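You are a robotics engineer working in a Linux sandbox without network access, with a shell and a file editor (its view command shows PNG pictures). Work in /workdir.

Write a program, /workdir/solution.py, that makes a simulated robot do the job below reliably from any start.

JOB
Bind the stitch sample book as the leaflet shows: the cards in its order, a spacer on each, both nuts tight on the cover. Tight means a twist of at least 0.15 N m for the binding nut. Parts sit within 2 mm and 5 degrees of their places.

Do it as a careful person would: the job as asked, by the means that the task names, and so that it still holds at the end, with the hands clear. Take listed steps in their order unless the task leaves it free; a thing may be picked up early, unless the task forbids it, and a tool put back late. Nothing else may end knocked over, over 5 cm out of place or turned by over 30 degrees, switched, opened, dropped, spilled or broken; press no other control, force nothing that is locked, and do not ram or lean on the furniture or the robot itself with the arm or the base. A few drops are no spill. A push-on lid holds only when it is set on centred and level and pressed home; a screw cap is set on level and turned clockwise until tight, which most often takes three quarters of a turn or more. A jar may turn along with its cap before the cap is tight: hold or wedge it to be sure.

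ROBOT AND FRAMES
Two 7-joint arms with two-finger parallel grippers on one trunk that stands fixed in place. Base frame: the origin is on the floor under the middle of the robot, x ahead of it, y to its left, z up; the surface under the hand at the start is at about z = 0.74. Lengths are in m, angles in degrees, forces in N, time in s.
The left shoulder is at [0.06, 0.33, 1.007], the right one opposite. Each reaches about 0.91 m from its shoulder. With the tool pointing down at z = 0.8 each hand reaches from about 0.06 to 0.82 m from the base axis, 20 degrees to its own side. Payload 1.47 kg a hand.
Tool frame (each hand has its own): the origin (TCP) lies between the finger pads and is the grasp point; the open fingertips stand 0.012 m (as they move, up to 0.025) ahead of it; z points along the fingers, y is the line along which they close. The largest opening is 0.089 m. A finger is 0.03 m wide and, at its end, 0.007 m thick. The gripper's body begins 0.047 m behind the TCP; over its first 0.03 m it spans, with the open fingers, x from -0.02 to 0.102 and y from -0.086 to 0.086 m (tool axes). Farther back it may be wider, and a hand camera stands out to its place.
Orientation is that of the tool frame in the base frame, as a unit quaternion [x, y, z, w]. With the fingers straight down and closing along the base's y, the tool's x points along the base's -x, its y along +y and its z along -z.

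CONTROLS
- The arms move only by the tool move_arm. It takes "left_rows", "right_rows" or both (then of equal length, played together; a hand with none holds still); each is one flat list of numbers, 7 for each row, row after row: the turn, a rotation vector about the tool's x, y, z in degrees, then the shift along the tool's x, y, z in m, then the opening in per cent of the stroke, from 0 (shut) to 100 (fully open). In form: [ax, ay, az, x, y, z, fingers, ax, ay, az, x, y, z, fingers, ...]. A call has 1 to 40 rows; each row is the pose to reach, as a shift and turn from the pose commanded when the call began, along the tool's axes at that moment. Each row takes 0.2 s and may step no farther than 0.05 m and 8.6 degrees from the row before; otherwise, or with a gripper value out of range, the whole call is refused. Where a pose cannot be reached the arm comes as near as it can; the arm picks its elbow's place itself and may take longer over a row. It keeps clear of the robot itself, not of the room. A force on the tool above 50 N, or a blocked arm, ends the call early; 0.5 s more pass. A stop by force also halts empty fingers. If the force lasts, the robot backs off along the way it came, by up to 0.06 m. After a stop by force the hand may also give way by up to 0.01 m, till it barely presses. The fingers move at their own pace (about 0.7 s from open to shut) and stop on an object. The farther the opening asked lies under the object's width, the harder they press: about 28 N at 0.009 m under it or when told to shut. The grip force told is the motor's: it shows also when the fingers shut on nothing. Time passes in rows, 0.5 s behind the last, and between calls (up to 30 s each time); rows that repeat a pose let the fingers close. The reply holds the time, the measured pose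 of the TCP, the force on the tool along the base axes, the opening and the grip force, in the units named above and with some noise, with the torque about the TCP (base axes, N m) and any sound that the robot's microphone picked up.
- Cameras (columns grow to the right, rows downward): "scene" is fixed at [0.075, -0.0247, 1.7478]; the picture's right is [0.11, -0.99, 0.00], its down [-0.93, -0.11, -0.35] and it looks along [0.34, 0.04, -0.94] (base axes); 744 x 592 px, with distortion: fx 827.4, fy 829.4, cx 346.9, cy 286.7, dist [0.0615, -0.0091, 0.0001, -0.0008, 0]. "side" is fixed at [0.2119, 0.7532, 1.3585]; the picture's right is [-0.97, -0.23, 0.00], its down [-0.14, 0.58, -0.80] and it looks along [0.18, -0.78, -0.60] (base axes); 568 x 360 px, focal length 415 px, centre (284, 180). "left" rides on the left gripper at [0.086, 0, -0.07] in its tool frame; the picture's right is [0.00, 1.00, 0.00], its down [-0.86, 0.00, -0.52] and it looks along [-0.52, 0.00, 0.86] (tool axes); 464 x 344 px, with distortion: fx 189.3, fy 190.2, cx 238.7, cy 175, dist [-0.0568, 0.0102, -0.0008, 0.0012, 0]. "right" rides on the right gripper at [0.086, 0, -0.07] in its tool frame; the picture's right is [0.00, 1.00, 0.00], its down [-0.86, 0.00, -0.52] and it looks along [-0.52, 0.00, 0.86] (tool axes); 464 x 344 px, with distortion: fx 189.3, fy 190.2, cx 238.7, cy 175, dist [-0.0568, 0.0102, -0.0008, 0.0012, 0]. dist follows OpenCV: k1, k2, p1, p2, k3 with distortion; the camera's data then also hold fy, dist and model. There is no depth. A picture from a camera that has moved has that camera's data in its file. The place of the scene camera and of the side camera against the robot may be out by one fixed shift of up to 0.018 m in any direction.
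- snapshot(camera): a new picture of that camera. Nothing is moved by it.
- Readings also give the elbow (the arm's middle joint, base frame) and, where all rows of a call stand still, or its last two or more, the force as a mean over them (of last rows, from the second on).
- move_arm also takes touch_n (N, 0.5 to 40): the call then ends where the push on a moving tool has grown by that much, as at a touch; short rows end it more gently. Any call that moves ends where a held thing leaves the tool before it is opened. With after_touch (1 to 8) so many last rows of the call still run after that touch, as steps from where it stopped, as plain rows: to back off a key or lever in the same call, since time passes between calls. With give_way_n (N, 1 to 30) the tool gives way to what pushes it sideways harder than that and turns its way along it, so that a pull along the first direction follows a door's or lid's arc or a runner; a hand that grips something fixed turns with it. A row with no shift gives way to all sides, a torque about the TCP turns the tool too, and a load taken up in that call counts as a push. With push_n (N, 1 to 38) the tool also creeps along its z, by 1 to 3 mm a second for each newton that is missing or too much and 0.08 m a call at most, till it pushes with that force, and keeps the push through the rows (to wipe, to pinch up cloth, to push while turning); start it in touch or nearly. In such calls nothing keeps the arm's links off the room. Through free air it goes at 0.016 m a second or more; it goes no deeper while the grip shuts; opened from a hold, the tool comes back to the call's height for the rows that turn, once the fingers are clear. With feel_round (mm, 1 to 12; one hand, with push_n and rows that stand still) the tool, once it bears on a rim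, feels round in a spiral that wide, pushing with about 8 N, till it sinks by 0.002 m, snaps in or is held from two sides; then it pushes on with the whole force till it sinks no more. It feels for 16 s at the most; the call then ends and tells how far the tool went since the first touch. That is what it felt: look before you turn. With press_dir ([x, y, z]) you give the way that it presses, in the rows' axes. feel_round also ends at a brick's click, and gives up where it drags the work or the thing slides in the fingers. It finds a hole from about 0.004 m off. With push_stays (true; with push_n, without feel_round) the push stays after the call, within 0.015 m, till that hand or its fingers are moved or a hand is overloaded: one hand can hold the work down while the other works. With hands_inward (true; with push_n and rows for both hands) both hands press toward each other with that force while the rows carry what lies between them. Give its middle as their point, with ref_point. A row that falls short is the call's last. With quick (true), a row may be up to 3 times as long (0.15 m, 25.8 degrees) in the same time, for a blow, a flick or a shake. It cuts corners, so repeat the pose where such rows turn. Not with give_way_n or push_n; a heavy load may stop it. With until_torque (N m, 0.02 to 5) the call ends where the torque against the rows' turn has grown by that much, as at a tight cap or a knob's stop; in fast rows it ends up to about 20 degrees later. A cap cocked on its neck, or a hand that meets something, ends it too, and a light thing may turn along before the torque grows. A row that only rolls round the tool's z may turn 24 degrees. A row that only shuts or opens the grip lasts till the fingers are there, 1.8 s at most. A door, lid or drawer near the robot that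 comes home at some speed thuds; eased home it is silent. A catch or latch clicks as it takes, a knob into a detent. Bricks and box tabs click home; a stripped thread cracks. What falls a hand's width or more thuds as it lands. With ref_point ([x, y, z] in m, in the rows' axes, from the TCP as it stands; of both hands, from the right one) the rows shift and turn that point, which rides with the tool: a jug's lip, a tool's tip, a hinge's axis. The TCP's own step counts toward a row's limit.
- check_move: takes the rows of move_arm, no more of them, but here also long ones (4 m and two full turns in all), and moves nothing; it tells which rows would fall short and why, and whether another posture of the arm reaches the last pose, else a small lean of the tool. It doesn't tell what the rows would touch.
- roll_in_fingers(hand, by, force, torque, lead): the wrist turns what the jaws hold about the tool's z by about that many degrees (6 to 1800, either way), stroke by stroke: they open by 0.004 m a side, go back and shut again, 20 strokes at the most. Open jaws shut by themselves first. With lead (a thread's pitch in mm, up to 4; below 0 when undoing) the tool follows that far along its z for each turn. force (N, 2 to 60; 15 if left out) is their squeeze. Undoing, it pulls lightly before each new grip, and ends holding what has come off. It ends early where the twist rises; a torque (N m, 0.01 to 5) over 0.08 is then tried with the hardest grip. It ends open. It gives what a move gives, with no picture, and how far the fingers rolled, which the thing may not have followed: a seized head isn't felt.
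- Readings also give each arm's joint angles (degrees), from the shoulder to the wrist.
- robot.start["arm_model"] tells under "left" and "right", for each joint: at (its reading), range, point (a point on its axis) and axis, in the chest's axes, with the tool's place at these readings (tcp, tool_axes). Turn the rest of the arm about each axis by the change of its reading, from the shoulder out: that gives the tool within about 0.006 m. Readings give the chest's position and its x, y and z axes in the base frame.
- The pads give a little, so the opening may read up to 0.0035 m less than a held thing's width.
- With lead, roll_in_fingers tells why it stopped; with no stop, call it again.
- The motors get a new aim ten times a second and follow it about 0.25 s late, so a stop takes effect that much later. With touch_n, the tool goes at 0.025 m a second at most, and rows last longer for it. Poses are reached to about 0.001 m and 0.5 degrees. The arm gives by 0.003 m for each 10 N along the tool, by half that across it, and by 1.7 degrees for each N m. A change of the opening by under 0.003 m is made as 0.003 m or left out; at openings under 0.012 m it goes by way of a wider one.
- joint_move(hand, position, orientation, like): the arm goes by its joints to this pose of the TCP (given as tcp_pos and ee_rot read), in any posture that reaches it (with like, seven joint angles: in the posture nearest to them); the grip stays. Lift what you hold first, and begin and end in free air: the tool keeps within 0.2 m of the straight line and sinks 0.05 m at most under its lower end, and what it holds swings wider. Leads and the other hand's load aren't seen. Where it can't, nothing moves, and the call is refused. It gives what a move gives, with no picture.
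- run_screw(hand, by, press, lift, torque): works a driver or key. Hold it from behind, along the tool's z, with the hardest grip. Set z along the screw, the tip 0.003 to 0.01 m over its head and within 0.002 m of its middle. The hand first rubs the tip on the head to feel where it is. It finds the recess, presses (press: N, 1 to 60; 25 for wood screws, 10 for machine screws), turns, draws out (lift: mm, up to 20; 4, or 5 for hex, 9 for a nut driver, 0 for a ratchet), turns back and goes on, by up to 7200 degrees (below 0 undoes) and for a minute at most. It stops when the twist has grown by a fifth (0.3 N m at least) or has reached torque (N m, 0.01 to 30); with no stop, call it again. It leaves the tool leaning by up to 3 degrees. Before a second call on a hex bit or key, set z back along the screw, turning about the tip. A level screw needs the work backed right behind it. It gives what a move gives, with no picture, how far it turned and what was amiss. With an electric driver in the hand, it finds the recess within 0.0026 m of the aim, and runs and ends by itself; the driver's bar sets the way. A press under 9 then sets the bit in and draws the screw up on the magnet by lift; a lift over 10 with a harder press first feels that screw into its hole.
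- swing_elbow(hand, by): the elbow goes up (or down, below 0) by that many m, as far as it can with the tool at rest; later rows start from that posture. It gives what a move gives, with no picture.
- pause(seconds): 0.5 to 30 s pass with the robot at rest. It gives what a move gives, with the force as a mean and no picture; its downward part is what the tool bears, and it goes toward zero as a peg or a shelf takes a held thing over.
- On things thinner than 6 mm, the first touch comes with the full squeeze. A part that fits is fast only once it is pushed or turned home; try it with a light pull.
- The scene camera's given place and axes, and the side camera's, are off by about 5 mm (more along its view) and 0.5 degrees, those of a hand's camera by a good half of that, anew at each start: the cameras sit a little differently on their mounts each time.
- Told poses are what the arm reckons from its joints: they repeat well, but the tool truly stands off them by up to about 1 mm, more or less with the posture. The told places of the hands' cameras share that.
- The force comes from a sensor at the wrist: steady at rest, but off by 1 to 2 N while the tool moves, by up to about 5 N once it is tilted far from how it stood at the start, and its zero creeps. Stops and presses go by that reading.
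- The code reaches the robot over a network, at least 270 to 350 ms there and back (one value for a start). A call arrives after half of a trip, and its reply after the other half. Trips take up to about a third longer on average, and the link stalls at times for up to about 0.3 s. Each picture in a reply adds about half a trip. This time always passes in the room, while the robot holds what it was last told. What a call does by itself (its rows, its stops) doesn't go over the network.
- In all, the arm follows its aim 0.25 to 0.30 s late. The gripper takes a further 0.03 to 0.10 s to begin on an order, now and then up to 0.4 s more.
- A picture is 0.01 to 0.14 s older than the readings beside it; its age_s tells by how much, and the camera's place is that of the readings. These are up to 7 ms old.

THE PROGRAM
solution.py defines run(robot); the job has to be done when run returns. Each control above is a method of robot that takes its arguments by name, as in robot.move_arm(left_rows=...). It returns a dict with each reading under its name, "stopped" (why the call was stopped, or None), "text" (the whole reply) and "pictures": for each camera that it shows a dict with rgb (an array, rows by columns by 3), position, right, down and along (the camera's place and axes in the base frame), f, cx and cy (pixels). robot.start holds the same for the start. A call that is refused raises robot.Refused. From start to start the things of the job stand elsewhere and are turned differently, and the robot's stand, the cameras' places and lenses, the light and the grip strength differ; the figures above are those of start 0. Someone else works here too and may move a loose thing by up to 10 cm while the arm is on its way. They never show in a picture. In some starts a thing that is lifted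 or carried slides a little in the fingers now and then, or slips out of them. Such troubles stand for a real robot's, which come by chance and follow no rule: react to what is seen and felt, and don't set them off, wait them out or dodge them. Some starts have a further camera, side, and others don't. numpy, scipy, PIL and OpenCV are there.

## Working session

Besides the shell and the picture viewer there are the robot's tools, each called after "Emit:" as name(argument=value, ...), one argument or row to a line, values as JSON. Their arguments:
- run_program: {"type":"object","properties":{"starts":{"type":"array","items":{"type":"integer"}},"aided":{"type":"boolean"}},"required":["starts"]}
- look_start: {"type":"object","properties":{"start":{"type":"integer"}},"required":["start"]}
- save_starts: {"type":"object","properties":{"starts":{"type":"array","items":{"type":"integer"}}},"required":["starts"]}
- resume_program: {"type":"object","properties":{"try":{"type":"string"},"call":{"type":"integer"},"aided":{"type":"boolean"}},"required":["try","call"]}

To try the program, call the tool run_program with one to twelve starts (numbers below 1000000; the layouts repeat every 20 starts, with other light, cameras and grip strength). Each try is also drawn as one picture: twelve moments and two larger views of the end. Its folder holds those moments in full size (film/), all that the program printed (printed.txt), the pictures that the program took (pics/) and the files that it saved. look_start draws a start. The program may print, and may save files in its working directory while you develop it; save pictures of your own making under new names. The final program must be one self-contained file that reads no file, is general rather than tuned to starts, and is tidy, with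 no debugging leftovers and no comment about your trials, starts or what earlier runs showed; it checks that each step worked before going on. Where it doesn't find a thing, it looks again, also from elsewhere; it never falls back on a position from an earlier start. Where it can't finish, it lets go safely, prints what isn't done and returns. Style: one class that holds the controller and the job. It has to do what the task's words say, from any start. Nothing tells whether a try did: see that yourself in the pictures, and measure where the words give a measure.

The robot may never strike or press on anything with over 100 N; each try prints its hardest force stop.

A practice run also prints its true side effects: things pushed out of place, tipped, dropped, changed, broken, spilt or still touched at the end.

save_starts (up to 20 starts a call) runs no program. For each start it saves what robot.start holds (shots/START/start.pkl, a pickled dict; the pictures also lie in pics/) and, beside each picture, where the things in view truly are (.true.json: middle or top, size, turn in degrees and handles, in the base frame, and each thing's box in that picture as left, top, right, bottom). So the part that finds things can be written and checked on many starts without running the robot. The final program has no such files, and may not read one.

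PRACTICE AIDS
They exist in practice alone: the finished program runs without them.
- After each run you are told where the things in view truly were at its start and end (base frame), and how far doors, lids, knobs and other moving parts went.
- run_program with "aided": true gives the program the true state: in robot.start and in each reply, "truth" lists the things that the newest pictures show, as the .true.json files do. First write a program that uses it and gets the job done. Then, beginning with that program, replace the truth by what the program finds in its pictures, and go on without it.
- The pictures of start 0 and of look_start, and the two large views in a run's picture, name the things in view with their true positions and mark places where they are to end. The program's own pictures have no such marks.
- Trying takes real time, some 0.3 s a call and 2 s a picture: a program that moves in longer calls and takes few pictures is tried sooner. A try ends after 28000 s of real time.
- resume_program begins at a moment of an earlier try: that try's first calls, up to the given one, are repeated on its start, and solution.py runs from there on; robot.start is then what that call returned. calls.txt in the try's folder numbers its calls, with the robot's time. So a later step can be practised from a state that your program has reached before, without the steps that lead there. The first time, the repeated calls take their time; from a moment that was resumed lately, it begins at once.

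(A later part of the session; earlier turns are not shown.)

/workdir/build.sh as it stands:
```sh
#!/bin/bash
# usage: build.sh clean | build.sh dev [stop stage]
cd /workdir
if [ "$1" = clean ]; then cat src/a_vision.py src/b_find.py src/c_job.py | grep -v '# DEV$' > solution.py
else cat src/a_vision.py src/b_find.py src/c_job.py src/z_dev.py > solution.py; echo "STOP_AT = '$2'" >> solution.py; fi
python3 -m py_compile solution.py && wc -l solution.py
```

```bash
cd /workdir; sed -n 1,420p src/c_job.py
```

```text
# ---------------------------------------------------------------- the controller and the job

HANDS = {'left': 1, 'right': -1}
DOWN = turn('x', 180)
GRIPPER_HULL = np.vstack([box((-0.016, 0.016), (-0.03, 0.03), (0.025,)), box((-0.02,), (-0.086, 0.086), (-0.047,)),
                          box((0.11,), (-0.03, 0.03), (-0.047, -0.11)), box((-0.05,), (-0.05, 0.05), (-0.11,))])


class Binder:
    """Finds the parts, stacks them on the posts and tightens the nuts, with whichever hand is nearer."""

    def __init__(self, robot):
        self.robot, self.readings = robot, robot.start
        self.arms = {hand: self.describe_arm(hand) for hand in HANDS}
        self.hand = None        # the hand that is out at work
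        self.held = None        # the shape that it holds, and that part's pose in the tool frame
        self.book = shift(z=TABLE_GUESS + TABLE_DEPTH)
        self.leaflet = None
        self.loose = []         # the parts last seen lying about
        self.layers = 0         # how many parts are on the posts
        self.nutted = []        # the x of each post that has its nut
        self.to_do = ['finding the back cover', 'reading the leaflet']

    def describe_arm(self, hand):
        model, start = self.readings['arm_model'][hand], self.readings
        points, axis = np.array(model['point']), np.array(model['tool_axes'][2])
        wrist = points[5] - model['tcp']
        tool = self.measured(hand)
        return SimpleNamespace(
            shoulder=points[1] @ np.array(start['chest axes']) + start['chest position'],
            span=np.linalg.norm(points[3] - points[1]) + np.linalg.norm(points[5] - points[3]),
            behind=wrist @ axis, aside=np.linalg.norm(np.cross(wrist, axis)),
            sense=np.sign(axis @ model['axis'][6]), aim=tool, gap=start[hand + '_finger_gap'],
            camera=inverse(tool) @ make_view(start['pictures'][hand]).camera, mount=np.eye(4), book=None)

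    # ------------------------------------------------------------ what an arm can do

    @property
    def arm(self):
        return self.arms[self.hand]

    def reading(self, name):
        return self.readings[f'{self.hand}_{name}']

    def measured(self, hand):
        return frame(Rotation.from_quat(self.readings[hand + '_ee_rot']).as_matrix(), self.readings[hand + '_tcp_pos'])

    def reaches(self, hand, pose):
        arm = self.arms[hand]
        flange = carried(pose, (0, 0, arm.behind)) - arm.shoulder
        sideways = np.linalg.norm(np.cross(flange, pose[:3, 2]))
        return np.hypot(flange @ pose[:3, 2], sideways - arm.aside) < arm.span - 0.014

    def within_reach(self, hand, pose):
        """The pose drawn level toward the shoulder until the arm reaches it."""
        toward = (self.arms[hand].shoulder - pose[:3, 3]) * (1, 1, 0)
        options = (shift(*toward * share) @ pose for share in np.arange(0, 0.6, 0.01))
        return next((option for option in options if self.reaches(hand, option)), pose)

    def wrist(self, hand):
        """The last joint's angle, counted clockwise as seen from above."""
        return self.arms[hand].sense * self.readings[hand + '_joint angles'][6]

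    def wrist_plan(self, hand, start, wrist, goal):
        """The turn about the vertical between two poses that suits the last joint, and about where it ends."""
        arm = self.arms[hand]
        before, after = (np.arctan2(*(pose[:3, 3] - arm.shoulder)[1::-1]) / DEG for pose in (start, goal))
        short = wrapped(yaw_of(goal) - yaw_of(start))
        ends = {way: wrist + wrapped(after - before) - way for way in (short, short - 360, short + 360)}
        way = short if abs(ends[short]) < 175 else min(ends, key=lambda option: abs(ends[option]))
        return way, ends[way]

    def wrist_at(self, hand, pose):
        return self.wrist_plan(hand, self.arms[hand].aim, self.wrist(hand), pose)[1]

    def clears_leaflet(self, pose):
        if self.leaflet is None:
            return True
        x, y, z = carried(inverse(self.leaflet) @ pose, GRIPPER_HULL).T
        return not ((np.abs(x) < 0.235) & (y < 0.33) & (z < 0.012) & (z > -0.2)).any()

    def feasible(self, hand, pose):
        return (self.reaches(hand, pose) and self.reaches(hand, shift(z=0.07) @ pose)
                and abs(self.wrist_at(hand, pose)) < 160 and self.clears_leaflet(pose))

    def easy_yaw(self, hand):
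        """With this yaw the camera points to the middle, and the wrist has room to both sides."""
        return -90 * HANDS[hand]

    # ------------------------------------------------------------ moving

    def play(self, rows, **options):
        """Plays rows of shift (m) and turn (rad) from the commanded pose, and keeps track of that pose."""
        arm, rows = self.arm, np.array(rows)
        opening = np.full((len(rows), 1), min(100.0, 100 * arm.gap / STROKE))
        flat = np.hstack([rows[:, 3:] / DEG, rows[:, :3], opening]).ravel().tolist()
        self.readings = self.robot.move_arm(**{self.hand + '_rows': flat}, **options)
        actual, aim = self.measured(self.hand), arm.aim @ twist(rows[-1])
        if self.readings['stopped']:
            ends = np.vstack([np.zeros(6), rows, 2 * rows[-1] - (rows[-2] if len(rows) > 1 else 0)])
            path = [arm.aim @ twist(first + share * (second - first))
                    for first, second in zip(ends, ends[1:]) for share in np.arange(0, 1, 0.1)]
            aim = min(path, key=lambda pose: np.linalg.norm(untwist(inverse(pose) @ actual) * np.repeat([1, 0.1], 3)))
        error = untwist(inverse(aim) @ actual)
        astray = np.linalg.norm(error[:3]) > 0.006 or np.linalg.norm(error[3:]) > 2.5 * DEG
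        arm.aim = aim @ twist(error * (1 if astray else 0 if options else 0.2))
        note('play', self, len(rows), error, options, astray)  # DEV
        return not self.readings['stopped'] and not astray

    def move(self, *goals, step=0.04, **options):
        """Moves through the poses, and tells whether it got there."""
        path, wrist = [self.arm.aim], self.wrist(self.hand)
        for goal in goals:
            start = path[-1]
            way, wrist = self.wrist_plan(self.hand, start, wrist, goal)
            lean = untwist(inverse(start) @ turn('z', -way) @ goal) * np.repeat([0, 1], 3)
            length = goal[:3, 3] - start[:3, 3]
            count = max(1, np.linalg.norm(length) / step, (abs(way) + np.linalg.norm(lean) / DEG) / 8)
            for share in np.linspace(0, 1, int(np.ceil(count)) + 1)[1:]:
                rotation = turn('z', way * share) @ start @ twist(lean * share)
                path.append(frame(rotation[:3, :3], start[:3, 3] + length * share))
        path = path[1:]
        while path:
            rows = [untwist(inverse(self.arm.aim) @ pose) for pose in path[:40]]
            rows = list(itertools.takewhile(lambda row: np.linalg.norm(row[3:]) < 170 * DEG, rows))
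            if not self.play(rows, **options):
                return False
            path = path[len(rows):]
        return True

    def travel(self, goal):
        """Goes to a pose by way of a height that clears the posts."""
        start = self.arm.aim
        height = max(self.travel_height(), min(start[2, 3], goal[2, 3]))
        if self.held:
            lowest = body(self.held.shape, goal @ self.held.grip)[:, 2].min()
            height = max(height, goal[2, 3] + self.book[2, 3] + POST_HEIGHT + 0.012 - lowest)
        corners = [at_height(pose, height) for pose in (start, goal) if pose[2, 3] < height - 0.002]
        if self.move(*corners, goal):
            return True
        if self.held and not self.holds():
            return False
        return self.move(at_height(self.arm.aim, height), at_height(goal, max(height, goal[2, 3])), goal)

    def travel_height(self):
        return self.book[2, 3] + POST_HEIGHT + 0.046

    def rise(self):
        if self.arm.aim[2, 3] < self.travel_height():
            self.move(at_height(self.arm.aim, self.travel_height()), step=0.015)

    def lower(self, goal, force, step=0.002):
        """Goes gently to a pose, stops at a touch, and tells how much height is left."""
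        self.move(goal, step=step, touch_n=force)
        return self.measured(self.hand)[2, 3] - goal[2, 3]

    def roll(self, degrees, sink=0.0, rate=24.0, **options):
        """Sets the fingers, then turns the tool about its own axis while it goes ahead by sink."""
        shares = np.linspace(0, 1, int(np.ceil(abs(degrees) / rate)) + 1)
        return self.play([(0, 0, sink * share, 0, 0, degrees * DEG * share) for share in shares], **options)

    def fingers(self, gap):
        self.arm.gap = gap
        self.play(np.zeros((2, 6)))

    def holds(self):
        return abs(self.reading('finger_gap') - self.held.shape.width + 0.001) < 0.0028 and self.reading('grip_force') > 3

    def park(self):
        side = HANDS[self.hand]
        self.travel(shift(0.32, side * 0.39, TABLE_GUESS + 0.27) @ turn('z', self.easy_yaw(self.hand)) @ DOWN)

    def use(self, hand):
        """Makes this the hand at work, with the other one out of its way."""
        if hand != self.hand:
            self.hand = next(other for other in HANDS if other != hand)
            self.park()
            self.hand = hand

    # ------------------------------------------------------------ looking

    def view_of(self, camera, picture):
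        view = make_view(picture)
        if camera not in HANDS:
            return view
        arm = self.arms[camera]
        view.tool, view.camera = view.camera @ inverse(arm.camera), view.camera @ arm.mount
        return without(view, *gripper_bodies(view.tool, self.readings[camera + '_finger_gap']))

    def look(self, camera=None):
        camera = camera or self.hand
        return self.view_of(camera, self.robot.snapshot(camera=camera)['pictures'][camera])

    def before_leaflet(self, view):
        """The view without the leaflet, whose drawings look much like the parts."""
        if self.leaflet is None:
            return view
        return without(view, carried(self.leaflet, box(steps(0.215, 0.043), np.linspace(0.006, 0.31, 9), (0,))))

    def overlook(self, hand, x, y, height=0.2):
        """A picture with the hand's camera high over a place."""
        self.use(hand)
        tool = turn('z', self.easy_yaw(hand)) @ DOWN @ turn('y', 12)
        pose = self.within_reach(hand, shift(x, y, self.book[2, 3] + height) @ tool @ shift(x=-0.02))
        while not self.clears_leaflet(pose):
            pose = shift(x=-0.02) @ pose
        self.travel(pose)
        return self.look()

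    def outlooks(self):
        """Pictures of the work place, each from somewhere else."""
        x, y = self.book[:2, 3] if self.book[0, 3] else (0.5, 0.0)
        hands = sorted(HANDS, key=lambda hand: hand != self.hand)
        yield self.look('scene')
        for hand in hands:
            yield self.overlook(hand, x - 0.06, y + HANDS[hand] * 0.17)
        self.park()
        yield self.look('scene')
        for hand, (ahead, aside) in itertools.product(hands[::-1], ((0.03, 0.0), (-0.18, 0.05), (-0.16, 0.28), (0.03, 0.28))):
            yield self.overlook(hand, x + ahead, np.clip(y + HANDS[hand] * aside, -0.45, 0.45), 0.15)

    def sight(self, view, shape, centre, radius):
        """The loose parts of a shape that a view shows round a place."""
        view = self.before_leaflet(view)
        if shape is not NUT:
            return find_flat(view, (shape,), centre, radius, 6 if radius < 0.2 else 14)
        fitted = [body(NUT, self.nut_seat(post), 0.004) for post in self.nutted]
        return find_nuts([without(view, *fitted)], centre, radius, 6)

    def survey(self, view, shape):
        """Notes the loose parts of a shape that a view shows anywhere."""
        height = self.book[2, 3] + (0.004 if shape is NUT else 0.007)
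        for found in self.sight(view, shape, (0.5, 0.0, height), 0.5):
            self.forget(found)
            self.loose.append(found)

    def forget(self, part):
        def same(other):
            return self.suits(other, part.shape, part.tint) and (part.shape in (CARD, COVER) or apart(other.pose, part.pose) < 0.022)

        self.loose = [other for other in self.loose if not same(other)]

    def suits(self, part, shape, colour):
        return part.shape is shape and (colour is None or np.linalg.norm(part.tint - colour) < 0.2)

    def known(self, shape, colour=None):
        return [part for part in self.loose if self.suits(part, shape, colour)]

    def seek(self, shape, colour=None, count=1):
        """The known loose parts of a kind; looks round until there are enough of them."""
        outlooks = self.outlooks()
        while len(self.known(shape, colour)) < count:
            view = next(outlooks, None)
            if view is None:
                raise RuntimeError(f'a {shape.name} is nowhere to be seen')
            self.survey(view, shape)
        return self.known(shape, colour)

    # ------------------------------------------------------------ getting ready

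    def find_book(self, views):
        for view in itertools.chain(views, self.outlooks()):
            found = best(find_flat(view, (BACK,), (0.5, 0.0, self.book[2, 3]), 0.45, 14))
            if found:
                self.book = levelled(slid(view, found.pose, self.book[2, 3]))
                return
        raise RuntimeError('the back cover is nowhere to be seen')

    def nearer_hand(self, pose):
        return min(HANDS, key=lambda hand: np.linalg.norm(self.arms[hand].shoulder - pose[:3, 3]))

    def leaflet_views(self, views):
        """Pictures of the leaflet from in front of it, by either hand and from more than one distance."""
        foot = shift(*self.book[:3, 3] + (0.14, 0, -TABLE_DEPTH)) @ turn('z', -90)
        for view in views:
            found = find_leaflet(view, foot)
            if found.support > 0.75:
                self.leaflet = found.pose
                break
        hands = sorted(HANDS, key=lambda hand: hand != self.nearer_hand(foot))
        for distance, hand in itertools.product((0.27, 0.34), hands):
            self.use(hand)
            sheet = foot @ LEAFLET_SLOPE if self.leaflet is None else self.leaflet
            camera = sheet @ shift(-0.03 * HANDS[hand], 0.27) @ turn('x', 8) @ shift(z=distance) @ turn('y', 180)
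            self.arm.gap = STROKE
            self.travel(self.within_reach(hand, camera @ inverse(self.arm.camera)))
            view = self.look()
            found = find_leaflet(view, foot)
            note('leaflet', found.support, untwist(inverse(sheet) @ found.pose))  # DEV
            if found.support > 0.7:
                self.leaflet = found.pose
                yield view

    def read_leaflet(self, views):
        """The cards' tints in the leaflet's order."""
        for view in self.leaflet_views(views):
            for earlier, shape in itertools.product(views, (CARD, COVER, SPACER)):
                self.survey(earlier, shape)
            order = read_order(view, self.leaflet, np.array([card.tint for card in self.seek(CARD, count=SAMPLES)]))
            if order is not None:
                return order
        raise RuntimeError('the leaflet could not be read')

    def calibrate(self, hand):
        """Finds where the book stands for this hand, and how its camera sits, by three looks and a touch."""
        self.use(hand)
        self.arm.gap, views = 0.05, []
        middle = shift(*self.book[:3, 3])
        for yaw, height in ((0, 0.09), (self.easy_yaw(hand), 0.12), (-165 * HANDS[hand], 0.09)):
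            self.travel(self.within_reach(hand, middle @ shift(z=height) @ turn('z', yaw) @ DOWN))
            views.append(self.look())
        found = best(part for view in views for part in find_flat(view, (BACK,), self.book[:3, 3], 0.1, 4))
        if not found:
            raise RuntimeError('the back cover does not show from close by')
        rough = fit(views, BACK, levelled(found.pose), (5, 5, 3, 0, 0, 1), (3, 0.4), (7, 5, 3, 2, 1.2, 0.8))
        for view in views:
            view.camera = view.camera @ rough.mount
        evidence = posts_side(views, rough.pose)
        book = rough.pose @ turn('z', 0 if evidence > 0 else 180)
        exact = fit(views, BACK, at_height(book, self.feel_height(book)), (3, 3, 0, 0, 0, 1), (3, 0.4), (4, 3, 2, 1.2, 0.8))
        note('calibrated', hand, evidence, rough.support, untwist(rough.pose), exact.support, untwist(exact.pose), untwist(rough.mount @ exact.mount))  # DEV
        if exact.support < 0.6:
            raise RuntimeError('the back cover could not be measured')
        self.arm.mount = self.arm.mount @ rough.mount @ exact.mount
        self.book = self.arm.book = exact.pose

    def feel_height(self, book):
        """Touches the back cover, clear of its posts, with shut fingers."""
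        spots = [book @ shift(x, -0.01, fingertip(0)) @ turn('z', yaw) @ DOWN
                 for x in (0, 0.06, -0.06) for yaw in (90, -90)]
        spots = [spot for spot in spots if self.feasible(self.hand, spot)]
        if not spots:
            raise RuntimeError('the book is out of reach')
        self.arm.gap = 0
        self.travel(shift(z=0.012) @ spots[0])
        if self.lower(shift(z=-0.009) @ spots[0], 2.5) < 0.002:
            raise RuntimeError('the back cover was not felt where it was seen')
        height = self.measured(self.hand)[2, 3] - fingertip(0)
        self.rise()
        return height

    # ------------------------------------------------------------ picking

    def seat(self, hand, layer):
        return self.arms[hand].book @ shift(y=CARD.spine if layer % 2 else 0, z=(layer + 1) * CARD.height)

    def plan_flat(self, hands, part):
        """The best hand and tool pose to take a flat part with, so that it can also be put in its place."""
        shape, plans = part.shape, []
        raised = body(shape, part.pose)[:, 2].min() > self.book[2, 3] - BOARD_DEPTH + 0.004
        for hand, half, lean in itertools.product(hands, (0, 180), (0, 6, -6, 10, -10, 14, -14)):
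            corner = 0.015 * abs(np.sin(lean * DEG))
            depth = shape.height + 0.0013 - corner / 2 if raised else shape.height - 0.0005 - corner
            grasp = shift(z=-depth) @ turn('z', half) @ DOWN @ turn('y', lean) @ shift(z=-fingertip(shape.width))
            pick, place = part.pose @ grasp, self.seat(hand, self.layers) @ grasp
            if self.feasible(hand, pick) and (self.feasible(hand, place) or shape is SPACER and self.feasible(
                    hand, self.seat(hand, self.layers) @ turn('z', 180) @ grasp)):
                cost = (np.linalg.norm(pick[:3, 3] - self.arms[hand].shoulder) + 0.04 * abs(lean)
                        + 0.1 * (hand != self.hand) + abs(self.wrist_at(hand, pick)) / 2000)
                plans.append(SimpleNamespace(part=part, hand=hand, pose=pick, cost=cost))
        return min(plans, key=lambda plan: plan.cost, default=None)

    def plan_nut(self, hands, part, post):
        """The same for a nut. One that lies tilted is taken by the ends of its level diameter."""
        axis, plans = part.pose[:3, 2], []
        middle = carried(part.pose, (0, 0, -NUT.wall / 2))
        yaws = np.arctan2(axis[1], axis[0]) / DEG + np.array([0, 180]) if tilt_of(part.pose) > 6 else range(0, 360, 30)
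        for hand, yaw in itertools.product(hands, yaws):
            pick = shift(*middle) @ shift(z=fingertip(NUT.width) - 0.003) @ turn('z', yaw) @ DOWN
            if self.feasible(hand, pick) and self.feasible(hand, self.over_post(hand, post)):
                cost = (np.linalg.norm(pick[:3, 3] - self.arms[hand].shoulder) + 0.1 * (hand != self.hand)
                        + abs(wrapped(yaw - self.easy_yaw(hand))) / 2000)
                plans.append(SimpleNamespace(part=part, hand=hand, pose=pick, cost=cost))
        return min(plans, key=lambda plan: plan.cost, default=None)

    def inspect(self, plan):
        """Looks at a part from close above. Gives it as it lies now, or None if it isn't about."""
        part, hover = plan.part, at_height(plan.pose, max(self.travel_height(), plan.pose[2, 3] + 0.05))
        self.arm.gap = part.shape.width + 0.02
        if part.shape is NUT:
            views = []
            for aside in (-0.025, 0.025):
                self.travel(self.within_reach(self.hand, hover @ shift(y=aside)))
                views.append(self.before_leaflet(self.look()))
            taken = [body(NUT, self.nut_seat(post), 0.004) for post in self.nutted]
            fits = find_nuts([without(view, *taken) for view in views], carried(part.pose, (0, 0, -NUT.wall / 2)), 0.13, 3,
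                             steps(9, 3))
        else:
            self.travel(hover)
            fits = self.sight(self.look(), part.shape, part.pose[:3, 3], 0.11)
        fits = [found for found in fits if self.suits(found, part.shape, part.tint)]
        note('inspect', part.shape.name, untwist(part.pose), [(round(f.support, 2), untwist(f.pose), tilt_of(f.pose)) for f in fits])  # DEV
        return min(fits, key=lambda found: apart(found.pose, part.pose), default=None)

    def fetch(self, shape, colour, planner):
        """Finds a part, takes it and lifts it."""
        for _ in range(8):
            plans = [plan for plan in (planner(HANDS, part) for part in self.seek(shape, colour)) if plan]
            if not plans:
                self.loose = [part for part in self.loose if not self.suits(part, shape, colour)]
                continue
            plan = min(plans, key=lambda plan: plan.cost)
            self.use(plan.hand)
            self.forget(plan.part)
            part = self.inspect(plan)
            if not part:
                continue
            self.forget(part)
            exact = planner([self.hand], part)
            if exact and apart(part.pose, plan.part.pose) < 0.025 and self.grasp(exact):
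                return part
            self.loose.append(part)
        raise RuntimeError(f'a {shape.name} could not be picked up')

    def grasp(self, plan):
        shape = plan.part.shape
        self.arm.gap = shape.width + (0.016 if shape is NUT else 0.02)
        self.travel(plan.pose @ shift(z=-0.02))
```

```bash
cd /workdir; sed -n 420,900p src/c_job.py
```

```text
        self.travel(plan.pose @ shift(z=-0.02))
        if self.lower(plan.pose, 4, 0.004) < 0.003:
            self.fingers(shape.width - 0.006)
            self.held = SimpleNamespace(shape=shape, grip=inverse(self.measured(self.hand)) @ plan.part.pose, source=plan.part)
            if self.holds():
                self.rise()
            if self.holds():
                return True
            self.release()
        self.rise()
        return False

    def release(self):
        self.fingers(self.held.shape.width + 0.012)
        self.held = None

    def see_held(self, view):
        """Measures how the held part sits in the fingers, and gives its pose, or None if it is gone."""
        shape, pose = self.held.shape, view.tool @ self.held.grip
        if shape is NUT:
            slack, slides = (2, 0.3, 0.6, 0, 3, 0), dict(x=steps(12, 1.5), z=steps(6, 1.5), pitch=steps(40, 8))
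            pose = headed(pose, view.tool[:3, 0])
        else:
            slack = (2, 1, 1, 0.5 if shape is SPACER else 1.5, 2, 1)
            slides = dict(x=steps(30, 2), z=steps(4, 2), pitch=steps(30, 2))
        found = fit([view], shape, pose, slack, reaches=(2, 1.5, 1, 0.8))
        if found.support < 0.8:
            guesses = likeliest([view], shape, variations(pose, **slides), 4)
            other = best(fit([view], shape, guess, slack, reaches=(2, 1.5, 1, 0.8)) for guess in guesses)
            found = other if other.support > found.support + 0.08 else found
        note('held', shape.name, round(found.support, 2), untwist(inverse(pose) @ found.pose), untwist(found.pose))  # DEV
        if found.support < 0.45 or not self.holds():
            return None
        self.held.grip = inverse(view.tool) @ found.pose
        return found.pose

    def tool_for(self, part_pose):
        return part_pose @ inverse(self.held.grip)

    def put_down(self, pose):
        """Lowers the held part onto whatever lies under a pose, and lets it go."""
        goal = self.tool_for(pose)
        self.travel(shift(z=0.015) @ goal)
        self.lower(shift(z=-0.002) @ goal, 3)
        self.release()
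        self.rise()

    def give_up_hold(self):
        """Puts a badly held part back where it came from, or looks about for one that has dropped."""
        held, place = self.held, self.arm.aim @ self.held.grip
        if self.holds():
            self.put_down(held.source.pose)
            self.loose.append(held.source)
            return
        self.release()
        self.survey(self.overlook(self.hand, *place[:2, 3], 0.15), held.shape)

    # ------------------------------------------------------------ stacking

    def sight_book(self, view, part_pose):
        """Corrects the book's place by the corners of its jig, seen past the held part."""
        stack = body(CARD, self.seat(self.hand, self.layers // 2 * 2), 0.001, (self.layers + 1) * CARD.height)
        view = without(view, body(self.held.shape, part_pose, 0.001), stack)
        found = fit([view], JIG, self.arm.book, (0.3, 0.3, 0, 0, 0, 0.05), reaches=(2, 1.2, 0.8))
        note('jig', round(found.support, 2), untwist(inverse(self.arm.book) @ found.pose))  # DEV
        return found.pose if found.support > 0.5 else self.arm.book

    def thread_on(self):
        """Brings the held part down the posts and lets it go; tells whether it got there."""
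        shape = self.held.shape
        on_book = inverse(self.arm.book) @ self.seat(self.hand, self.layers)
        if shape is SPACER:
            on_book = min((on_book, on_book @ turn('z', 180)),
                          key=lambda pose: abs(self.wrist_at(self.hand, self.tool_for(self.arm.book @ pose))))
        clear = POST_HEIGHT + shape.height - on_book[2, 3]
        for dx, dy in ((0, 0), (0, 0), (0, 1.2), (0, -1.2), (1.2, 0), (-1.2, 0)):
            self.travel(self.within_reach(self.hand, self.tool_for(self.arm.book @ shift(0, -0.012, clear + 0.016) @ on_book)))
            view = self.look()
            pose = self.see_held(view)
            if pose is None or tilt_of(self.held.grip) > 22:
                break
            seat = self.sight_book(view, pose) @ shift(dx * MM, dy * MM) @ on_book
            self.move(*(self.tool_for(shift(z=clear + gap) @ seat) for gap in (0.014, 0.005)), step=0.005)
            if self.descend(shift(z=clear - 0.0055) @ seat, 0.0015):
                pose = self.see_held(self.look())
                if pose is None:
                    break
                if tilt_of(pose) < 3 and pose[2, 3] < seat[2, 3] + clear - 0.003 and apart(pose, seat) < 0.003:
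                    self.descend(shift(z=self.standoff(seat)) @ seat, 0.002)
                    self.release()
                    self.rise()
                    return True
            self.rise()
        self.rise()
        self.give_up_hold()
        return False

    def descend(self, part_pose, tolerance):
        """Lowers the held part to a pose; a rub on the posts may take a second, firmer go."""
        goal = shift(z=part_pose[2, 3] - (self.arm.aim @ self.held.grip)[2, 3]) @ self.arm.aim
        return any(self.lower(goal, force) < tolerance for force in (3, 4, 6))

    def standoff(self, seat):
        """How far over its seat the held part is when the fingertips meet what lies there."""
        shape = self.held.shape
        tips = carried(self.tool_for(seat), box((-0.015, 0.015), (0,), (fingertip(shape.width),)))
        return max(0.0, seat[2, 3] - (0 if shape is SPACER else shape.height) - tips[:, 2].min()) + 0.0003

    def seated(self, shape):
        """Looks at the part just laid on, presses it home if it hangs on the posts, and tells whether it sits."""
        seat = self.seat(self.hand, self.layers)
        for presses_left in (2, 1, 0):
            view = self.look()
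            found = fit([view], shape, seat, (1.5, 1.5, 2, 0.3 if shape is SPACER else 2, 1, 1))
            if found.support < 0.7:
                found = best([found, loose_fit(view, shape, shift(z=0.006) @ seat)])
            high = carried(found.pose, patch((-50, 50), (shape.spine / MM,)))[:, 2].max() - seat[2, 3]
            note('seated', shape.name, round(found.support, 2), untwist(inverse(seat) @ found.pose), high)  # DEV
            if found.support < 0.4 or apart(found.pose, seat) > 0.006:
                break
            if high < 0.0016 and tilt_of(found.pose) < 2.5:
                return True
            if presses_left:
                self.press(seat @ shift(y=shape.spine))
        self.survey(self.overlook(self.hand, *seat[:2, 3], 0.15), shape)
        return False

    def press(self, spot):
        """Presses lightly with shut fingers between the posts, then goes back to look."""
        back, gap = self.arm.aim, self.arm.gap
        goal = shift(*spot[:3, 3] - carried(back, (0, 0, fingertip(0)))) @ back
        self.arm.gap = 0
        self.travel(shift(z=0.018) @ goal)
        if self.lower(shift(z=-0.001) @ goal, 5) > 0.002:
            self.lower(shift(z=-0.001) @ goal, 9)
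        self.rise()
        self.arm.gap = gap
        self.travel(back)

    def lay(self, shape, colour=None):
        for _ in range(5):
            self.fetch(shape, colour, self.plan_flat)
            if self.thread_on() and self.seated(shape):
                self.layers += 1
                return
        raise RuntimeError(f'a {shape.name} would not go onto the posts')

    # ------------------------------------------------------------ the nuts

    def nut_seat(self, post, hand=None):
        return self.seat(hand or self.hand, 2 * SAMPLES) @ shift(post, COVER.spine, NUT.height)

    def over_post(self, hand, post):
        """The tool's pose that grips a nut on its seat."""
        place = shift(*self.nut_seat(post, hand)[:3, 3]) @ shift(z=fingertip(NUT.width) - 0.007)
        return place @ turn('z', self.easy_yaw(hand)) @ DOWN

    def stand_nut(self):
        """Stands the held nut on a free part of the board, leaning the hand to bring it upright."""
        grip = self.held.grip
        lean = np.clip(np.arctan2(grip[0, 2], -grip[2, 2]) / DEG, -24, 24)
        others = [part.pose for part in self.known(NUT)]
        places = [self.arm.book @ shift(x, y, NUT.height - BOARD_DEPTH) for x in (0.155, -0.155) for y in (0, -0.04)]
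        for place in sorted(places, key=lambda place: np.linalg.norm(place[:3, 3] - self.arm.shoulder)):
            away = np.arctan2(*(place - self.arm.book)[1::-1, 3]) / DEG
            for yaw in (yaw_of(self.arm.book) - 90, away):
                tool = turn('z', yaw) @ DOWN @ turn('y', lean)
                tool = shift(*place[:3, 3] - (0, 0, NUT.wall / 2) - carried(tool @ grip, (0, 0, -NUT.wall / 2))) @ tool
                if self.feasible(self.hand, tool) and all(apart(place, other) > 0.055 for other in others):
                    self.put_down(tool @ grip)
                    self.loose.append(SimpleNamespace(shape=NUT, pose=place, tint=None))
                    return
        raise RuntimeError('there is no free place to stand a nut')

    def set_nut(self, post):
        """Sets the held nut on a post's tip and lets it go; tells whether it got there."""
        tool = self.over_post(self.hand, post)
        tip = at_height(shift(*tool[:3, 3]), self.arm.book[2, 3] + POST_HEIGHT)
        for dx, dy in ((0, 0), (0, 0), (0, 1), (0, -1), (1, 0), (-1, 0)):
            self.travel(at_height(tool @ shift(x=-self.arm.camera[0, 3]), self.travel_height() + 0.008))
            view = self.look()
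            pose = self.see_held(view)
            if pose is None:
                break
            if tilt_of(pose) > 10:
                self.stand_nut()
                return False
            found = find_post(view, tip)
            note('post', found is not None and untwist(inverse(tip) @ found))  # DEV
            tip = tip if found is None else found
            bottom = (tool @ self.held.grip @ shift(z=-NUT.height))[:3, 3]
            goal = shift(*tip[:3, 3] + (dx * MM, dy * MM, 0) - bottom) @ tool
            self.move(at_height(goal, self.arm.aim[2, 3]))
            self.move(shift(z=0.005) @ goal, step=0.005)
            if any(self.lower(shift(z=-PILOT - 0.001) @ goal, force, 0.0012) < 0.0027 for force in (3, 5)):
                pose = self.see_held(self.look())
                if pose is not None and pose[2, 3] - NUT.height < tip[2, 3] - 0.001 and tilt_of(pose) < 10:
                    self.release()
                    self.move(shift(*tip[:3, 3]) @ shift(z=NUT.height - PILOT - self.nut_seat(post)[2, 3] + tool[2, 3])
                              @ frame(tool[:3, :3]))
                    return True
            self.rise()
        self.rise()
        self.give_up_hold()
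        return False

    def stroke(self, degrees, squeeze, sink, **options):
        """Winds the open hand back, grips the nut and turns it clockwise; tells whether a twist stopped it."""
        self.arm.gap = NUT.width + 0.012
        self.roll(min(168 - degrees - self.wrist(self.hand), -1.0))
        self.arm.gap = NUT.width - squeeze
        before = self.wrist(self.hand)
        self.roll(degrees, sink + PITCH * degrees / 360, **options)
        note('stroke', self.wrist(self.hand) - before, self.readings['stopped'])  # DEV
        return bool(self.readings['stopped'])

    def run_down(self):
        """Turns the nut between the open fingers down its thread until it meets the cover."""
        for count in range(11):
            if self.stroke(336, 0.006, 0.0008 if count == 0 else 0, until_torque=0.1):
                return True
        return False

    def tighten(self):
        """Turns the nut slowly with a firm grip; tells whether the twist came up to the mark."""
        for _ in range(4):
            if self.stroke(110, 0.012, 0, rate=3, until_torque=TIGHT):
                return True
        return False

    def nut_height(self, post):
        """Lets go of the nut, and measures it from above. Gives its fit."""
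        self.fingers(NUT.width + 0.016)
        self.rise()
        seat, views = self.nut_seat(post), []
        for aside in (-0.025, 0.025):
            self.travel(at_height(self.over_post(self.hand, post) @ shift(-0.03, aside), self.travel_height() + 0.01))
            views.append(self.look())
        fits = find_nuts(views, carried(seat, (0, 0, -NUT.wall / 2)), 0.03, 1, (0, 3, 6))
        note('nut', [(round(f.support, 2), untwist(inverse(seat) @ f.pose), tilt_of(f.pose)) for f in fits])  # DEV
        return next((found for found in fits if apart(found.pose, seat) < 0.004), None)

    def regrip(self, post, nut):
        """Brings the open fingers round a nut that is on its post."""
        goal = shift(*nut.pose[:3, 3] - self.nut_seat(post)[:3, 3]) @ self.over_post(self.hand, post)
        self.arm.gap = NUT.width + 0.016
        self.travel(shift(z=0.014) @ goal)
        return self.lower(goal, 4, 0.004) < 0.002

    def fasten(self, post):
        """Puts a nut on a post and tightens it. Gives the hand that did it."""
        for _ in range(6):
            nut = self.fetch(NUT, None, lambda hands, part: self.plan_nut(hands, part, post))
            if tilt_of(nut.pose) > 6:
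                self.stand_nut()
            elif self.set_nut(post):
                tight = self.run_down() and self.tighten()
                nut = self.nut_height(post)
                if nut and tight and nut.pose[2, 3] < self.nut_seat(post)[2, 3] + 0.002:
                    self.nutted.append(post)
                    return self.hand
                if nut:
                    break
        raise RuntimeError('a nut would not go down its post')

    def retighten(self, post, hand):
        self.use(hand)
        nut = self.nut_height(post)
        if not (nut and self.regrip(post, nut) and self.tighten()):
            raise RuntimeError('the first nut could not be tried again')
        self.fingers(NUT.width + 0.016)
        self.rise()

    # ------------------------------------------------------------ the job

    def bind(self):
        self.to_do += [f'{part} {number}' for number in range(1, SAMPLES + 1) for part in ('card', 'spacer')]
        self.to_do += ['the front cover', 'the first nut', 'the second nut', 'trying the first nut again']
        views = [self.view_of(camera, self.readings['pictures'][camera]) for camera in ('scene', *HANDS)]
        self.find_book(views)
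        self.to_do.pop(0)
        order = self.read_leaflet(views)
        self.to_do.pop(0)
        note('order', np.round(order, 2).tolist())  # DEV
        for hand in sorted(HANDS, key=lambda hand: hand != self.hand):
            self.calibrate(hand)
        stage('ready', self)  # DEV
        for shape, colour in [part for colour in order for part in ((CARD, colour), (SPACER, None))] + [(COVER, None)]:
            self.lay(shape, colour)
            self.to_do.pop(0)
        stage('stacked', self)  # DEV
        first = self.fasten(0.05)
        self.to_do.pop(0)
        self.fasten(-0.05)
        self.to_do.pop(0)
        self.retighten(0.05, first)
        self.to_do.pop(0)

    def clear_away(self):
        """Leaves nothing in the hand, and takes it out of the way."""
        if self.hand:
            if self.held and self.holds():
                self.rise()
                self.put_down(self.held.source.pose)
            self.held = None
            self.fingers(max(self.arm.gap, self.reading('finger_gap') + 0.012))
            self.rise()
            self.park()

    def run(self):
        try:
            self.bind()
        except (RuntimeError, self.robot.Refused) as trouble:
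            print(f'Stopped because {trouble}. Not done: {", ".join(self.to_do)}.')
        else:
            print('The book is bound and both nuts are tight.')
        self.clear_away()


def run(robot):
    Binder(robot).run()
```

```bash
cd /workdir; ./build.sh dev ready
```

```text
1377 solution.py
```

Emit:
run_program(
  starts=[0,14,13],
)

```text
start 0: the program ran to its end; ended at 81 s after 28 calls; force stops 0; side effects: none; picture: runs/007_start0/film.png
truly, at the start (base frame, m): sample card middle [0.348, -0.275, 0.758], turned -90.0 degrees; spacer strip middle [0.38, 0.12, 0.756], turned 0.0 degrees; sample card middle [0.548, 0.295, 0.758], turned -90.0 degrees; spacer strip middle [0.38, 0.065, 0.756], turned 0.0 degrees; sample card middle [0.548, -0.275, 0.758], turned -90.0 degrees; spacer strip middle [0.38, 0.01, 0.756], turned 0.0 degrees; sample card middle [0.348, 0.295, 0.758], turned -90.0 degrees; spacer strip middle [0.38, -0.045, 0.756], turned 0.0 degrees; sample card middle [0.448, 0.295, 0.758], turned -90.0 degrees; spacer strip middle [0.38, -0.1, 0.756], turned 0.0 degrees; front cover middle [0.448, -0.275, 0.756], turned -90.0 degrees; binding nut middle [0.604, 0.235, 0.752], turned -105.0 degrees; binding nut middle [0.335, -0.134, 0.752], turned -99.0 degrees; book parts board middle [0.448, 0.01, 0.747], turned -90.0 degrees; sample book leaflet middle [0.747, -0.022, 0.873], turned -90.0 degrees; back cover middle [0.523, 0.01, 0.768], turned -90.0 degrees
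truly, at the end (base frame, m): sample card middle [0.348, -0.275, 0.758], turned -90.0 degrees; spacer strip middle [0.38, 0.12, 0.756], turned 0.0 degrees; sample card middle [0.548, 0.295, 0.758], turned -90.0 degrees; spacer strip middle [0.38, 0.065, 0.756], turned 0.0 degrees; sample card middle [0.548, -0.275, 0.758], turned -90.0 degrees; spacer strip middle [0.38, 0.01, 0.756], turned 0.0 degrees; sample card middle [0.348, 0.295, 0.758], turned -90.0 degrees; spacer strip middle [0.38, -0.045, 0.756], turned 0.0 degrees; sample card middle [0.448, 0.295, 0.758], turned -90.0 degrees; spacer strip middle [0.38, -0.1, 0.756], turned 0.0 degrees; front cover middle [0.448, -0.275, 0.756], turned -90.0 degrees; binding nut middle [0.604, 0.235, 0.752], turned -105.0 degrees; binding nut middle [0.335, -0.134, 0.752], turned -99.0 degrees
 about the tool's z of: [170.0, -210.0]"]
calibrated right -3.743173 0.8525 [523.3 10.0 747.4 | 0.00 0.00 90.15] 0.8675 [523.3 10.0 749.8 | 0.00 0.00 -89.86] [0.9 -0.3 -2.5 | -0.32 0.16 0.07]
   #17 t53 w81 r n12 (0.3193 -0.3897 1.009) y90 j-112 e[0.3 -0.7 1.4 | -0.32 0.00 -0.08] F(0 0.1 0.1) Tz0.01 g0.0/22    ["right joints allow a turn about the tool's z of: [360.0, -160.0]"]
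   #18 t58 w87 l n12 (0.5233 0.0096 0.8397) y-0 j-34 e[0.0 0.4 0.1 | -0.23 0.11 0.11] F(-0.5 -0.2 0) Tz-0.01 g50.1/0    ["left joints allow a turn about the tool's z of: [240.0, -170.0]"]
   #19 PIC 5 left
   #20 t61 w92 l n12 (0.5229 0.0104 0.8703) y-90 j51 e[-0.4 0.4 -0.5 | 0.08 -0.08 0.16] F(0.1 0 0.1) Tz0.00 g50.1/0    ["left joints allow a turn about the tool's z of: [150.0, -240.0]"]
   #21 PIC 6 left
   #22 t65 w98 l n10 (0.5231 0.0101 0.8398) y-165 j120 e[0.1 0.1 -0.0 | -0.10 -0.13 -0.06] F(-0.3 -0.4 0.3) Tz-0.01 g50.1/0    ["left joints allow a turn about the tool's z of: [80.0, -340.0]"]
   #23 PIC 7 left
   #24 t72 w108 l n23 (0.5127 0.0138 0.7856) y1 j-34 e[-0.1 0.7 -0.2 | 0.00 -0.11 0.15] F(-0.3 -0.2 -0.3) Tz-0.01 g0.0/20    ["left joints allow a turn about the tool's z of: [250.0, -170.0]"]
   #25 t74 w113 l n11 (0.5125 0.0138 0.7745) y1 j-34 e[-0.3 0.6 0.0 | 0.12 -0.10 0.14] F(-0.3 0 0.3) Tz-0.01 g0.0/20 {'touch_n': 2.5}  stopped in row 8 (left hand): the force on the tool changed by as much as was asked; the commanded pose now li ["left joints allow a turn about the tool's z of: [250.0, -170.0]"]
   #26 t76 w115 l n5 (0.5125 0.0134 0.8368) y1 j-34 e[-0.3 1.0 -0.0 | -0.00 0.01 0.14] F(0.1 -0.1 0.1) Tz0.00 g0.0/20    ["left joints allow a turn about the tool's z of: [250.0, -170.0]"]
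calibrated left -0.7447739 0.523 [522.8 14.6 749.1 | 0.00 0.00 90.61] 0.5064 [522.7 14.6 750.2 | 0.00 0.00 -89.68] [-1.3 0.9 -4.4 | -0.17 0.58 0.43]
Stopped because the back cover could not be measured. Not done: card 1, spacer 1, card 2, spacer 2, card 3, spacer 3, card 4, spacer 4, card 5, spacer 5, the front cover, the first nut, the second nut, trying the first nut again.
   #27 t78 w117 l n2 (0.5125 0.0133 0.8368) y1 j-34 e[-0.2 0.9 -0.0 | -0.00 0.01 0.11] F(-0.3 0.4 0.1) Tz-0.01 g12.0/0    ["left joints allow a turn about the tool's z of: [250.0, -170.0]"]
   #28 t81 w122 l n12 (0.3196 0.3895 1.01) y-90 j82 e[0.5 0.4 0.4 | 0.00 0.16 0.08] F(0 0 0.5) Tz-0.01 g12.0/0    ["left joints allow a turn about the tool's z of: [160.0, -360.0]"]
wall 122.43827557563782 epoch 1798130577.5187023

start 14: the program ran to its end; ended at 46 s after 15 calls; force stops 0; side effects: none; picture: runs/007_start14/film.png
truly, at the start (base frame, m): sample card middle [0.448, -0.425, 0.758], turned -90.0 degrees; spacer strip middle [0.48, -0.03, 0.756], turned 0.0 degrees; sample card middle [0.648, 0.145, 0.758], turned -90.0 degrees; spacer strip middle [0.48, -0.085, 0.756], turned 0.0 degrees; sample card middle [0.648, -0.425, 0.758], turned -90.0 degrees; spacer strip middle [0.48, -0.14, 0.756], turned 0.0 degrees; sample card middle [0.448, 0.145, 0.758], turned -90.0 degrees; spacer strip middle [0.48, -0.195, 0.756], turned 0.0 degrees; sample card middle [0.548, 0.145, 0.758], turned -90.0 degrees; spacer strip middle [0.48, -0.25, 0.756], turned 0.0 degrees; front cover middle [0.548, -0.425, 0.756], turned -90.0 degrees; binding nut middle [0.647, -0.012, 0.752], turned -56.0 degrees; binding nut middle [0.657, -0.283, 0.752], turned 30.0 degrees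; book parts board middle [0.548, -0.14, 0.747], turned -90.0 degrees; back cover middle [0.623, -0.14, 0.768], turned -90.0 degrees
truly, at the end (base frame, m): sample card middle [0.448, -0.425, 0.758], turned -90.0 degrees; spacer strip middle [0.48, -0.03, 0.756], turned 0.0 degrees; sample card middle [0.648, 0.145, 0.758], turned -90.0 degrees; spacer strip middle [0.48, -0.085, 0.756], turned 0.0 degrees; sample card middle [0.648, -0.425, 0.758], turned -90.0 degrees; spacer strip middle [0.48, -0.14, 0.756], turned 0.0 degrees; sample card middle [0.448, 0.145, 0.758], turned -90.0 degrees; spacer strip middle [0.48, -0.195, 0.756], turned 0.0 degrees; sample card middle [0.548, 0.145, 0.758], turned -90.0 degrees; spacer strip middle [0.48, -0.25, 0.756], turned 0.0 degrees; front cover middle [0.548, -0.425, 0.756], turned -90.0 degrees; binding nut middle [0.647, -0.012, 0.752], turned -56.0 degrees; binding nut middle [0.657, -0.283, 0.752], turned 30.0 degrees; book parts board middle [0.548, -0.14, 0.747], turned -90.0 degrees
9.9 1.9 | -0.56 -0.05 0.06]
shares ((1 0 0.07 0 0.05) (0 1 0.08 0 0) (0 0 0.72 0 0) (0 0 0.06 1 0.14) (0 0 0.07 0 0.8))
order ((-0.25 -0.46) (-0.23 0.15) (0.09 0.57) (0.19 -0.3) (0.4 0.05))
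   #4 t21 w36 r n25 (0.6376 -0.1267 0.8643) y-20 j20 e[0.2 0.4 0.3 | 0.19 -0.12 -0.01] F(0.1 0.2 0) Tz0.02 g50.0/0    ["right joints allow a turn about the tool's z of: [170.0, -210.0]"]
   #5 t23 w39 r n3 (0.6238 -0.121 0.8394) y0 j2 e[0.4 -0.0 -0.4 | -0.11 0.11 -0.11] F(0.1 -0.3 0.4) Tz-0.01 g50.0/0    ["right joints allow a turn about the tool's z of: [190.0, -190.0]"]
   #6 PIC 1 right
   #7 t27 w44 r n12 (0.6238 -0.1213 0.8687) y90 j-80 e[-0.3 0.4 0.3 | 0.00 -0.00 0.08] F(0.2 -0.2 0) Tz0.00 g50.0/0    ["right joints allow a turn about the tool's z of: [280.0, -100.0]"]
   #8 PIC 2 right
   #9 t30 w49 r n10 (0.6238 -0.1206 0.8392) y165 j-156 e[-0.2 0.5 -0.2 | 0.14 0.21 -0.30] F(0.1 0 -0.1) Tz0.00 g50.0/0    ["right joints allow a turn about the tool's z of: [350.0, -20.0]"]
   #10 PIC 3 right
   #11 t37 w58 r n23 (0.6143 -0.1369 0.7846) y0 j-8 e[0.3 -0.2 0.2 | 0.23 0.00 0.01] F(0.2 -0.1 0.2) Tz0.00 g0.0/21    ["right joints allow a turn about the tool's z of: [190.0, -190.0]"]
   #12 t39 w62 r n11 (0.614 -0.1372 0.7741) y0 j-9 e[-0.0 0.2 0.0 | 0.21 0.11 -0.11] F(0.3 -0.1 0.5) Tz-0.01 g0.0/20 {'touch_n': 2.5}  stopped in row 7 (right hand): the force on the tool changed by as much as was asked; the commanded pose now l ["right joints allow a turn about the tool's z of: [190.0, -190.0]"]
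   #13 t41 w65 r n5 (0.6137 -0.1367 0.8368) y0 j-7 e[-0.3 -0.3 -0.8 | 0.21 0.23 -0.11] F(0 -0.1 0.1) Tz-0.01 g0.0/21    ["right joints allow a turn about the tool's z of: [190.0, -190.0]"]
calibrated right -1.3889602 0.4529 [624.0 -137.0 748.5 | 0.00 0.00 90.12] 0.5853 [623.9 -137.8 749.8 | 0.00 0.00 -89.70] [3.2 4.4 -0.3 | 0.44 -0.18 -0.17]
Stopped because the back cover could not be measured. Not done: card 1, spacer 1, card 2, spacer 2, card 3, spacer 3, card 4, spacer 4, card 5, spacer 5, the front cover, the first nut, the second nut, trying the first nut again.
   #14 t42 w66 r n2 (0.6137 -0.1367 0.8365) y0 j-7 e[-0.3 -0.3 -0.3 | 0.17 0.07 -0.08] F(0.1 -0.2 0) Tz-0.01 g12.1/0    ["right joints allow a turn about the tool's z of: [190.0, -190.0]"]
   #15 t46 w71 r n12 (0.3188 -0.3891 1.009) y90 j-118 e[0.9 -1.2 0.8 | 0.00 -0.16 0.16] F(0.2 0 0.1) Tz0.00 g12.1/0    ["right joints allow a turn about the tool's z of: [360.0, -170.0]"]
wall 70.93193936347961 epoch 1798130577.5469253

start 13: the program ran to its end; ended at 73 s after 25 calls; force stops 0; side effects: none; picture: runs/007_start13/film.png
truly, at the start (base frame, m): sample card middle [0.298, -0.225, 0.758], turned -90.0 degrees; spacer strip middle [0.33, 0.17, 0.756], turned 0.0 degrees; sample card middle [0.498, 0.345, 0.758], turned -90.0 degrees; spacer strip middle [0.33, 0.115, 0.756], turned 0.0 degrees; sample card middle [0.498, -0.225, 0.758], turned -90.0 degrees; spacer strip middle [0.33, 0.06, 0.756], turned 0.0 degrees; sample card middle [0.298, 0.345, 0.758], turned -90.0 degrees; spacer strip middle [0.33, 0.005, 0.756], turned 0.0 degrees; sample card middle [0.398, 0.345, 0.758], turned -90.0 degrees; spacer strip middle [0.33, -0.05, 0.756], turned 0.0 degrees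; front cover middle [0.398, -0.225, 0.756], turned -90.0 degrees; binding nut middle [0.596, 0.272, 0.746], turned -10.0 degrees; binding nut middle [0.523, -0.104, 0.752], turned -172.0 degrees; back cover middle [0.473, 0.06, 0.768], turned -90.0 degrees; book parts board middle [0.398, 0.06, 0.747], turned -90.0 degrees; sample book leaflet middle [0.722, 0.018, 0.873], turned -88.0 degrees
truly, at the end (base frame, m): sample card middle [0.298, -0.225, 0.758], turned -90.0 degrees; spacer strip middle [0.33, 0.17, 0.756], turned 0.0 degrees; sample card middle [0.498, 0.345, 0.758], turned -90.0 degrees; spacer strip middle [0.33, 0.115, 0.756], turned 0.0 degrees; sample card middle [0.498, -0.225, 0.758], turned -90.0 degrees; spacer strip middle [0.33, 0.06, 0.756], turned 0.0 degrees; sample card middle [0.298, 0.345, 0.758], turned -90.0 degrees; spacer strip middle [0.33, 0.005, 0.756], turned 0.0 degrees; sample card middle [0.398, 0.345, 0.758], turned -90.0 degrees; spacer strip middle [0.33, -0.05, 0.756], turned 0.0 degrees; front cover middle [0.398, -0.225, 0.756], turned -90.0 degrees; binding nut middle [0.596, 0.272, 0.746], turned -10.0 degrees; binding nut middle [0.523, -0.104, 0.752], turned -172.0 degrees; book parts board middle [0.398, 0.06, 0.747], turned -90.0 degrees; back cover middle [0.473, 0.06, 0.768], turned -90.0 degrees
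 of: [200.0, -180.0]"]
calibrated left -4.160591 0.8815 [472.9 59.7 749.5 | 0.00 0.00 90.28] 0.8851 [472.9 59.7 750.1 | 0.00 0.00 -89.71] [1.2 1.0 -0.1 | -0.12 -0.09 -0.10]
   #14 t45 w70 l n12 (0.3194 0.3903 1.009) y-90 j122 e[-0.3 0.6 0.8 | 0.00 0.16 0.24] F(0.1 -0.5 0) Tz0.00 g0.0/20    ["left joints allow a turn about the tool's z of: [60.0, -360.0]"]
   #15 t49 w76 r n13 (0.4713 0.059 0.839) y0 j39 e[-1.6 0.7 1.1 | 0.11 -0.11 0.00] F(0.3 -0.2 0.2) Tz-0.01 g49.9/0    ["right joints allow a turn about the tool's z of: [160.0, -250.0]"]
   #16 PIC 4 right
   #17 t54 w82 r n12 (0.4719 0.0597 0.8687) y90 j-45 e[0.0 -1.0 1.4 | 0.08 -0.24 -0.00] F(0.3 -0.1 0.2) Tz-0.01 g49.9/0    ["right joints allow a turn about the tool's z of: [250.0, -160.0]"]
   #18 PIC 5 right
   #19 t57 w87 r n10 (0.4724 0.0598 0.839) y165 j-116 e[0.5 -0.0 1.1 | 0.23 -0.03 -0.30] F(0.3 -0.1 0.1) Tz-0.02 g49.9/0    ["right joints allow a turn about the tool's z of: [330.0, -90.0]"]
   #20 PIC 6 right
   #21 t64 w97 r n23 (0.4629 0.0609 0.7852) y-0 j39 e[-1.0 -0.5 -0.2 | -0.12 -0.23 -0.00] F(0.5 0 0.4) Tz-0.02 g0.0/23    ["right joints allow a turn about the tool's z of: [160.0, -250.0]"]
   #22 t66 w101 r n11 (0.463 0.0606 0.7742) y-0 j38 e[-0.8 -0.1 -0.1 | -0.10 -0.21 -0.00] F(0.2 -0.2 0.3) Tz-0.01 g0.0/23 {'touch_n': 2.5}  stopped in row 8 (right hand): the force on the tool changed by as much as was asked; the commanded pose now l ["right joints allow a turn about the tool's z of: [160.0, -250.0]"]
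   #23 t68 w104 r n5 (0.4631 0.0603 0.8371) y-0 j40 e[-0.7 0.2 -0.0 | -0.10 -0.09 -0.00] F(0.6 -0.1 -0.2) Tz-0.02 g0.0/23    ["right joints allow a turn about the tool's z of: [160.0, -250.0]"]
calibrated right -2.6687236 0.843 [473.9 60.4 748.7 | 0.00 0.00 89.65] 0.8322 [473.9 60.4 749.9 | -0.00 -0.00 -90.37] [1.3 -2.1 -2.4 | -0.02 0.39 0.20]
STAGE ready 67.8 104 23
Stopped because dev stop. Not done: card 1, spacer 1, card 2, spacer 2, card 3, spacer 3, card 4, spacer 4, card 5, spacer 5, the front cover, the first nut, the second nut, trying the first nut again.
   #24 t69 w106 r n2 (0.463 0.0604 0.8369) y-0 j40 e[-0.7 0.0 0.2 | -0.08 -0.07 -0.00] F(0.4 -0.2 0) Tz-0.01 g12.1/0    ["right joints allow a turn about the tool's z of: [160.0, -250.0]"]
   #25 t73 w112 r n13 (0.3186 -0.3901 1.009) y90 j-73 e[-0.1 -1.4 0.8 | -0.24 0.08 -0.00] F(0.5 0.1 -0.1) Tz-0.01 g12.1/0    ["right joints allow a turn about the tool's z of: [360.0, -160.0]"]
wall 111.50125980377197 epoch 1798130577.564246
```

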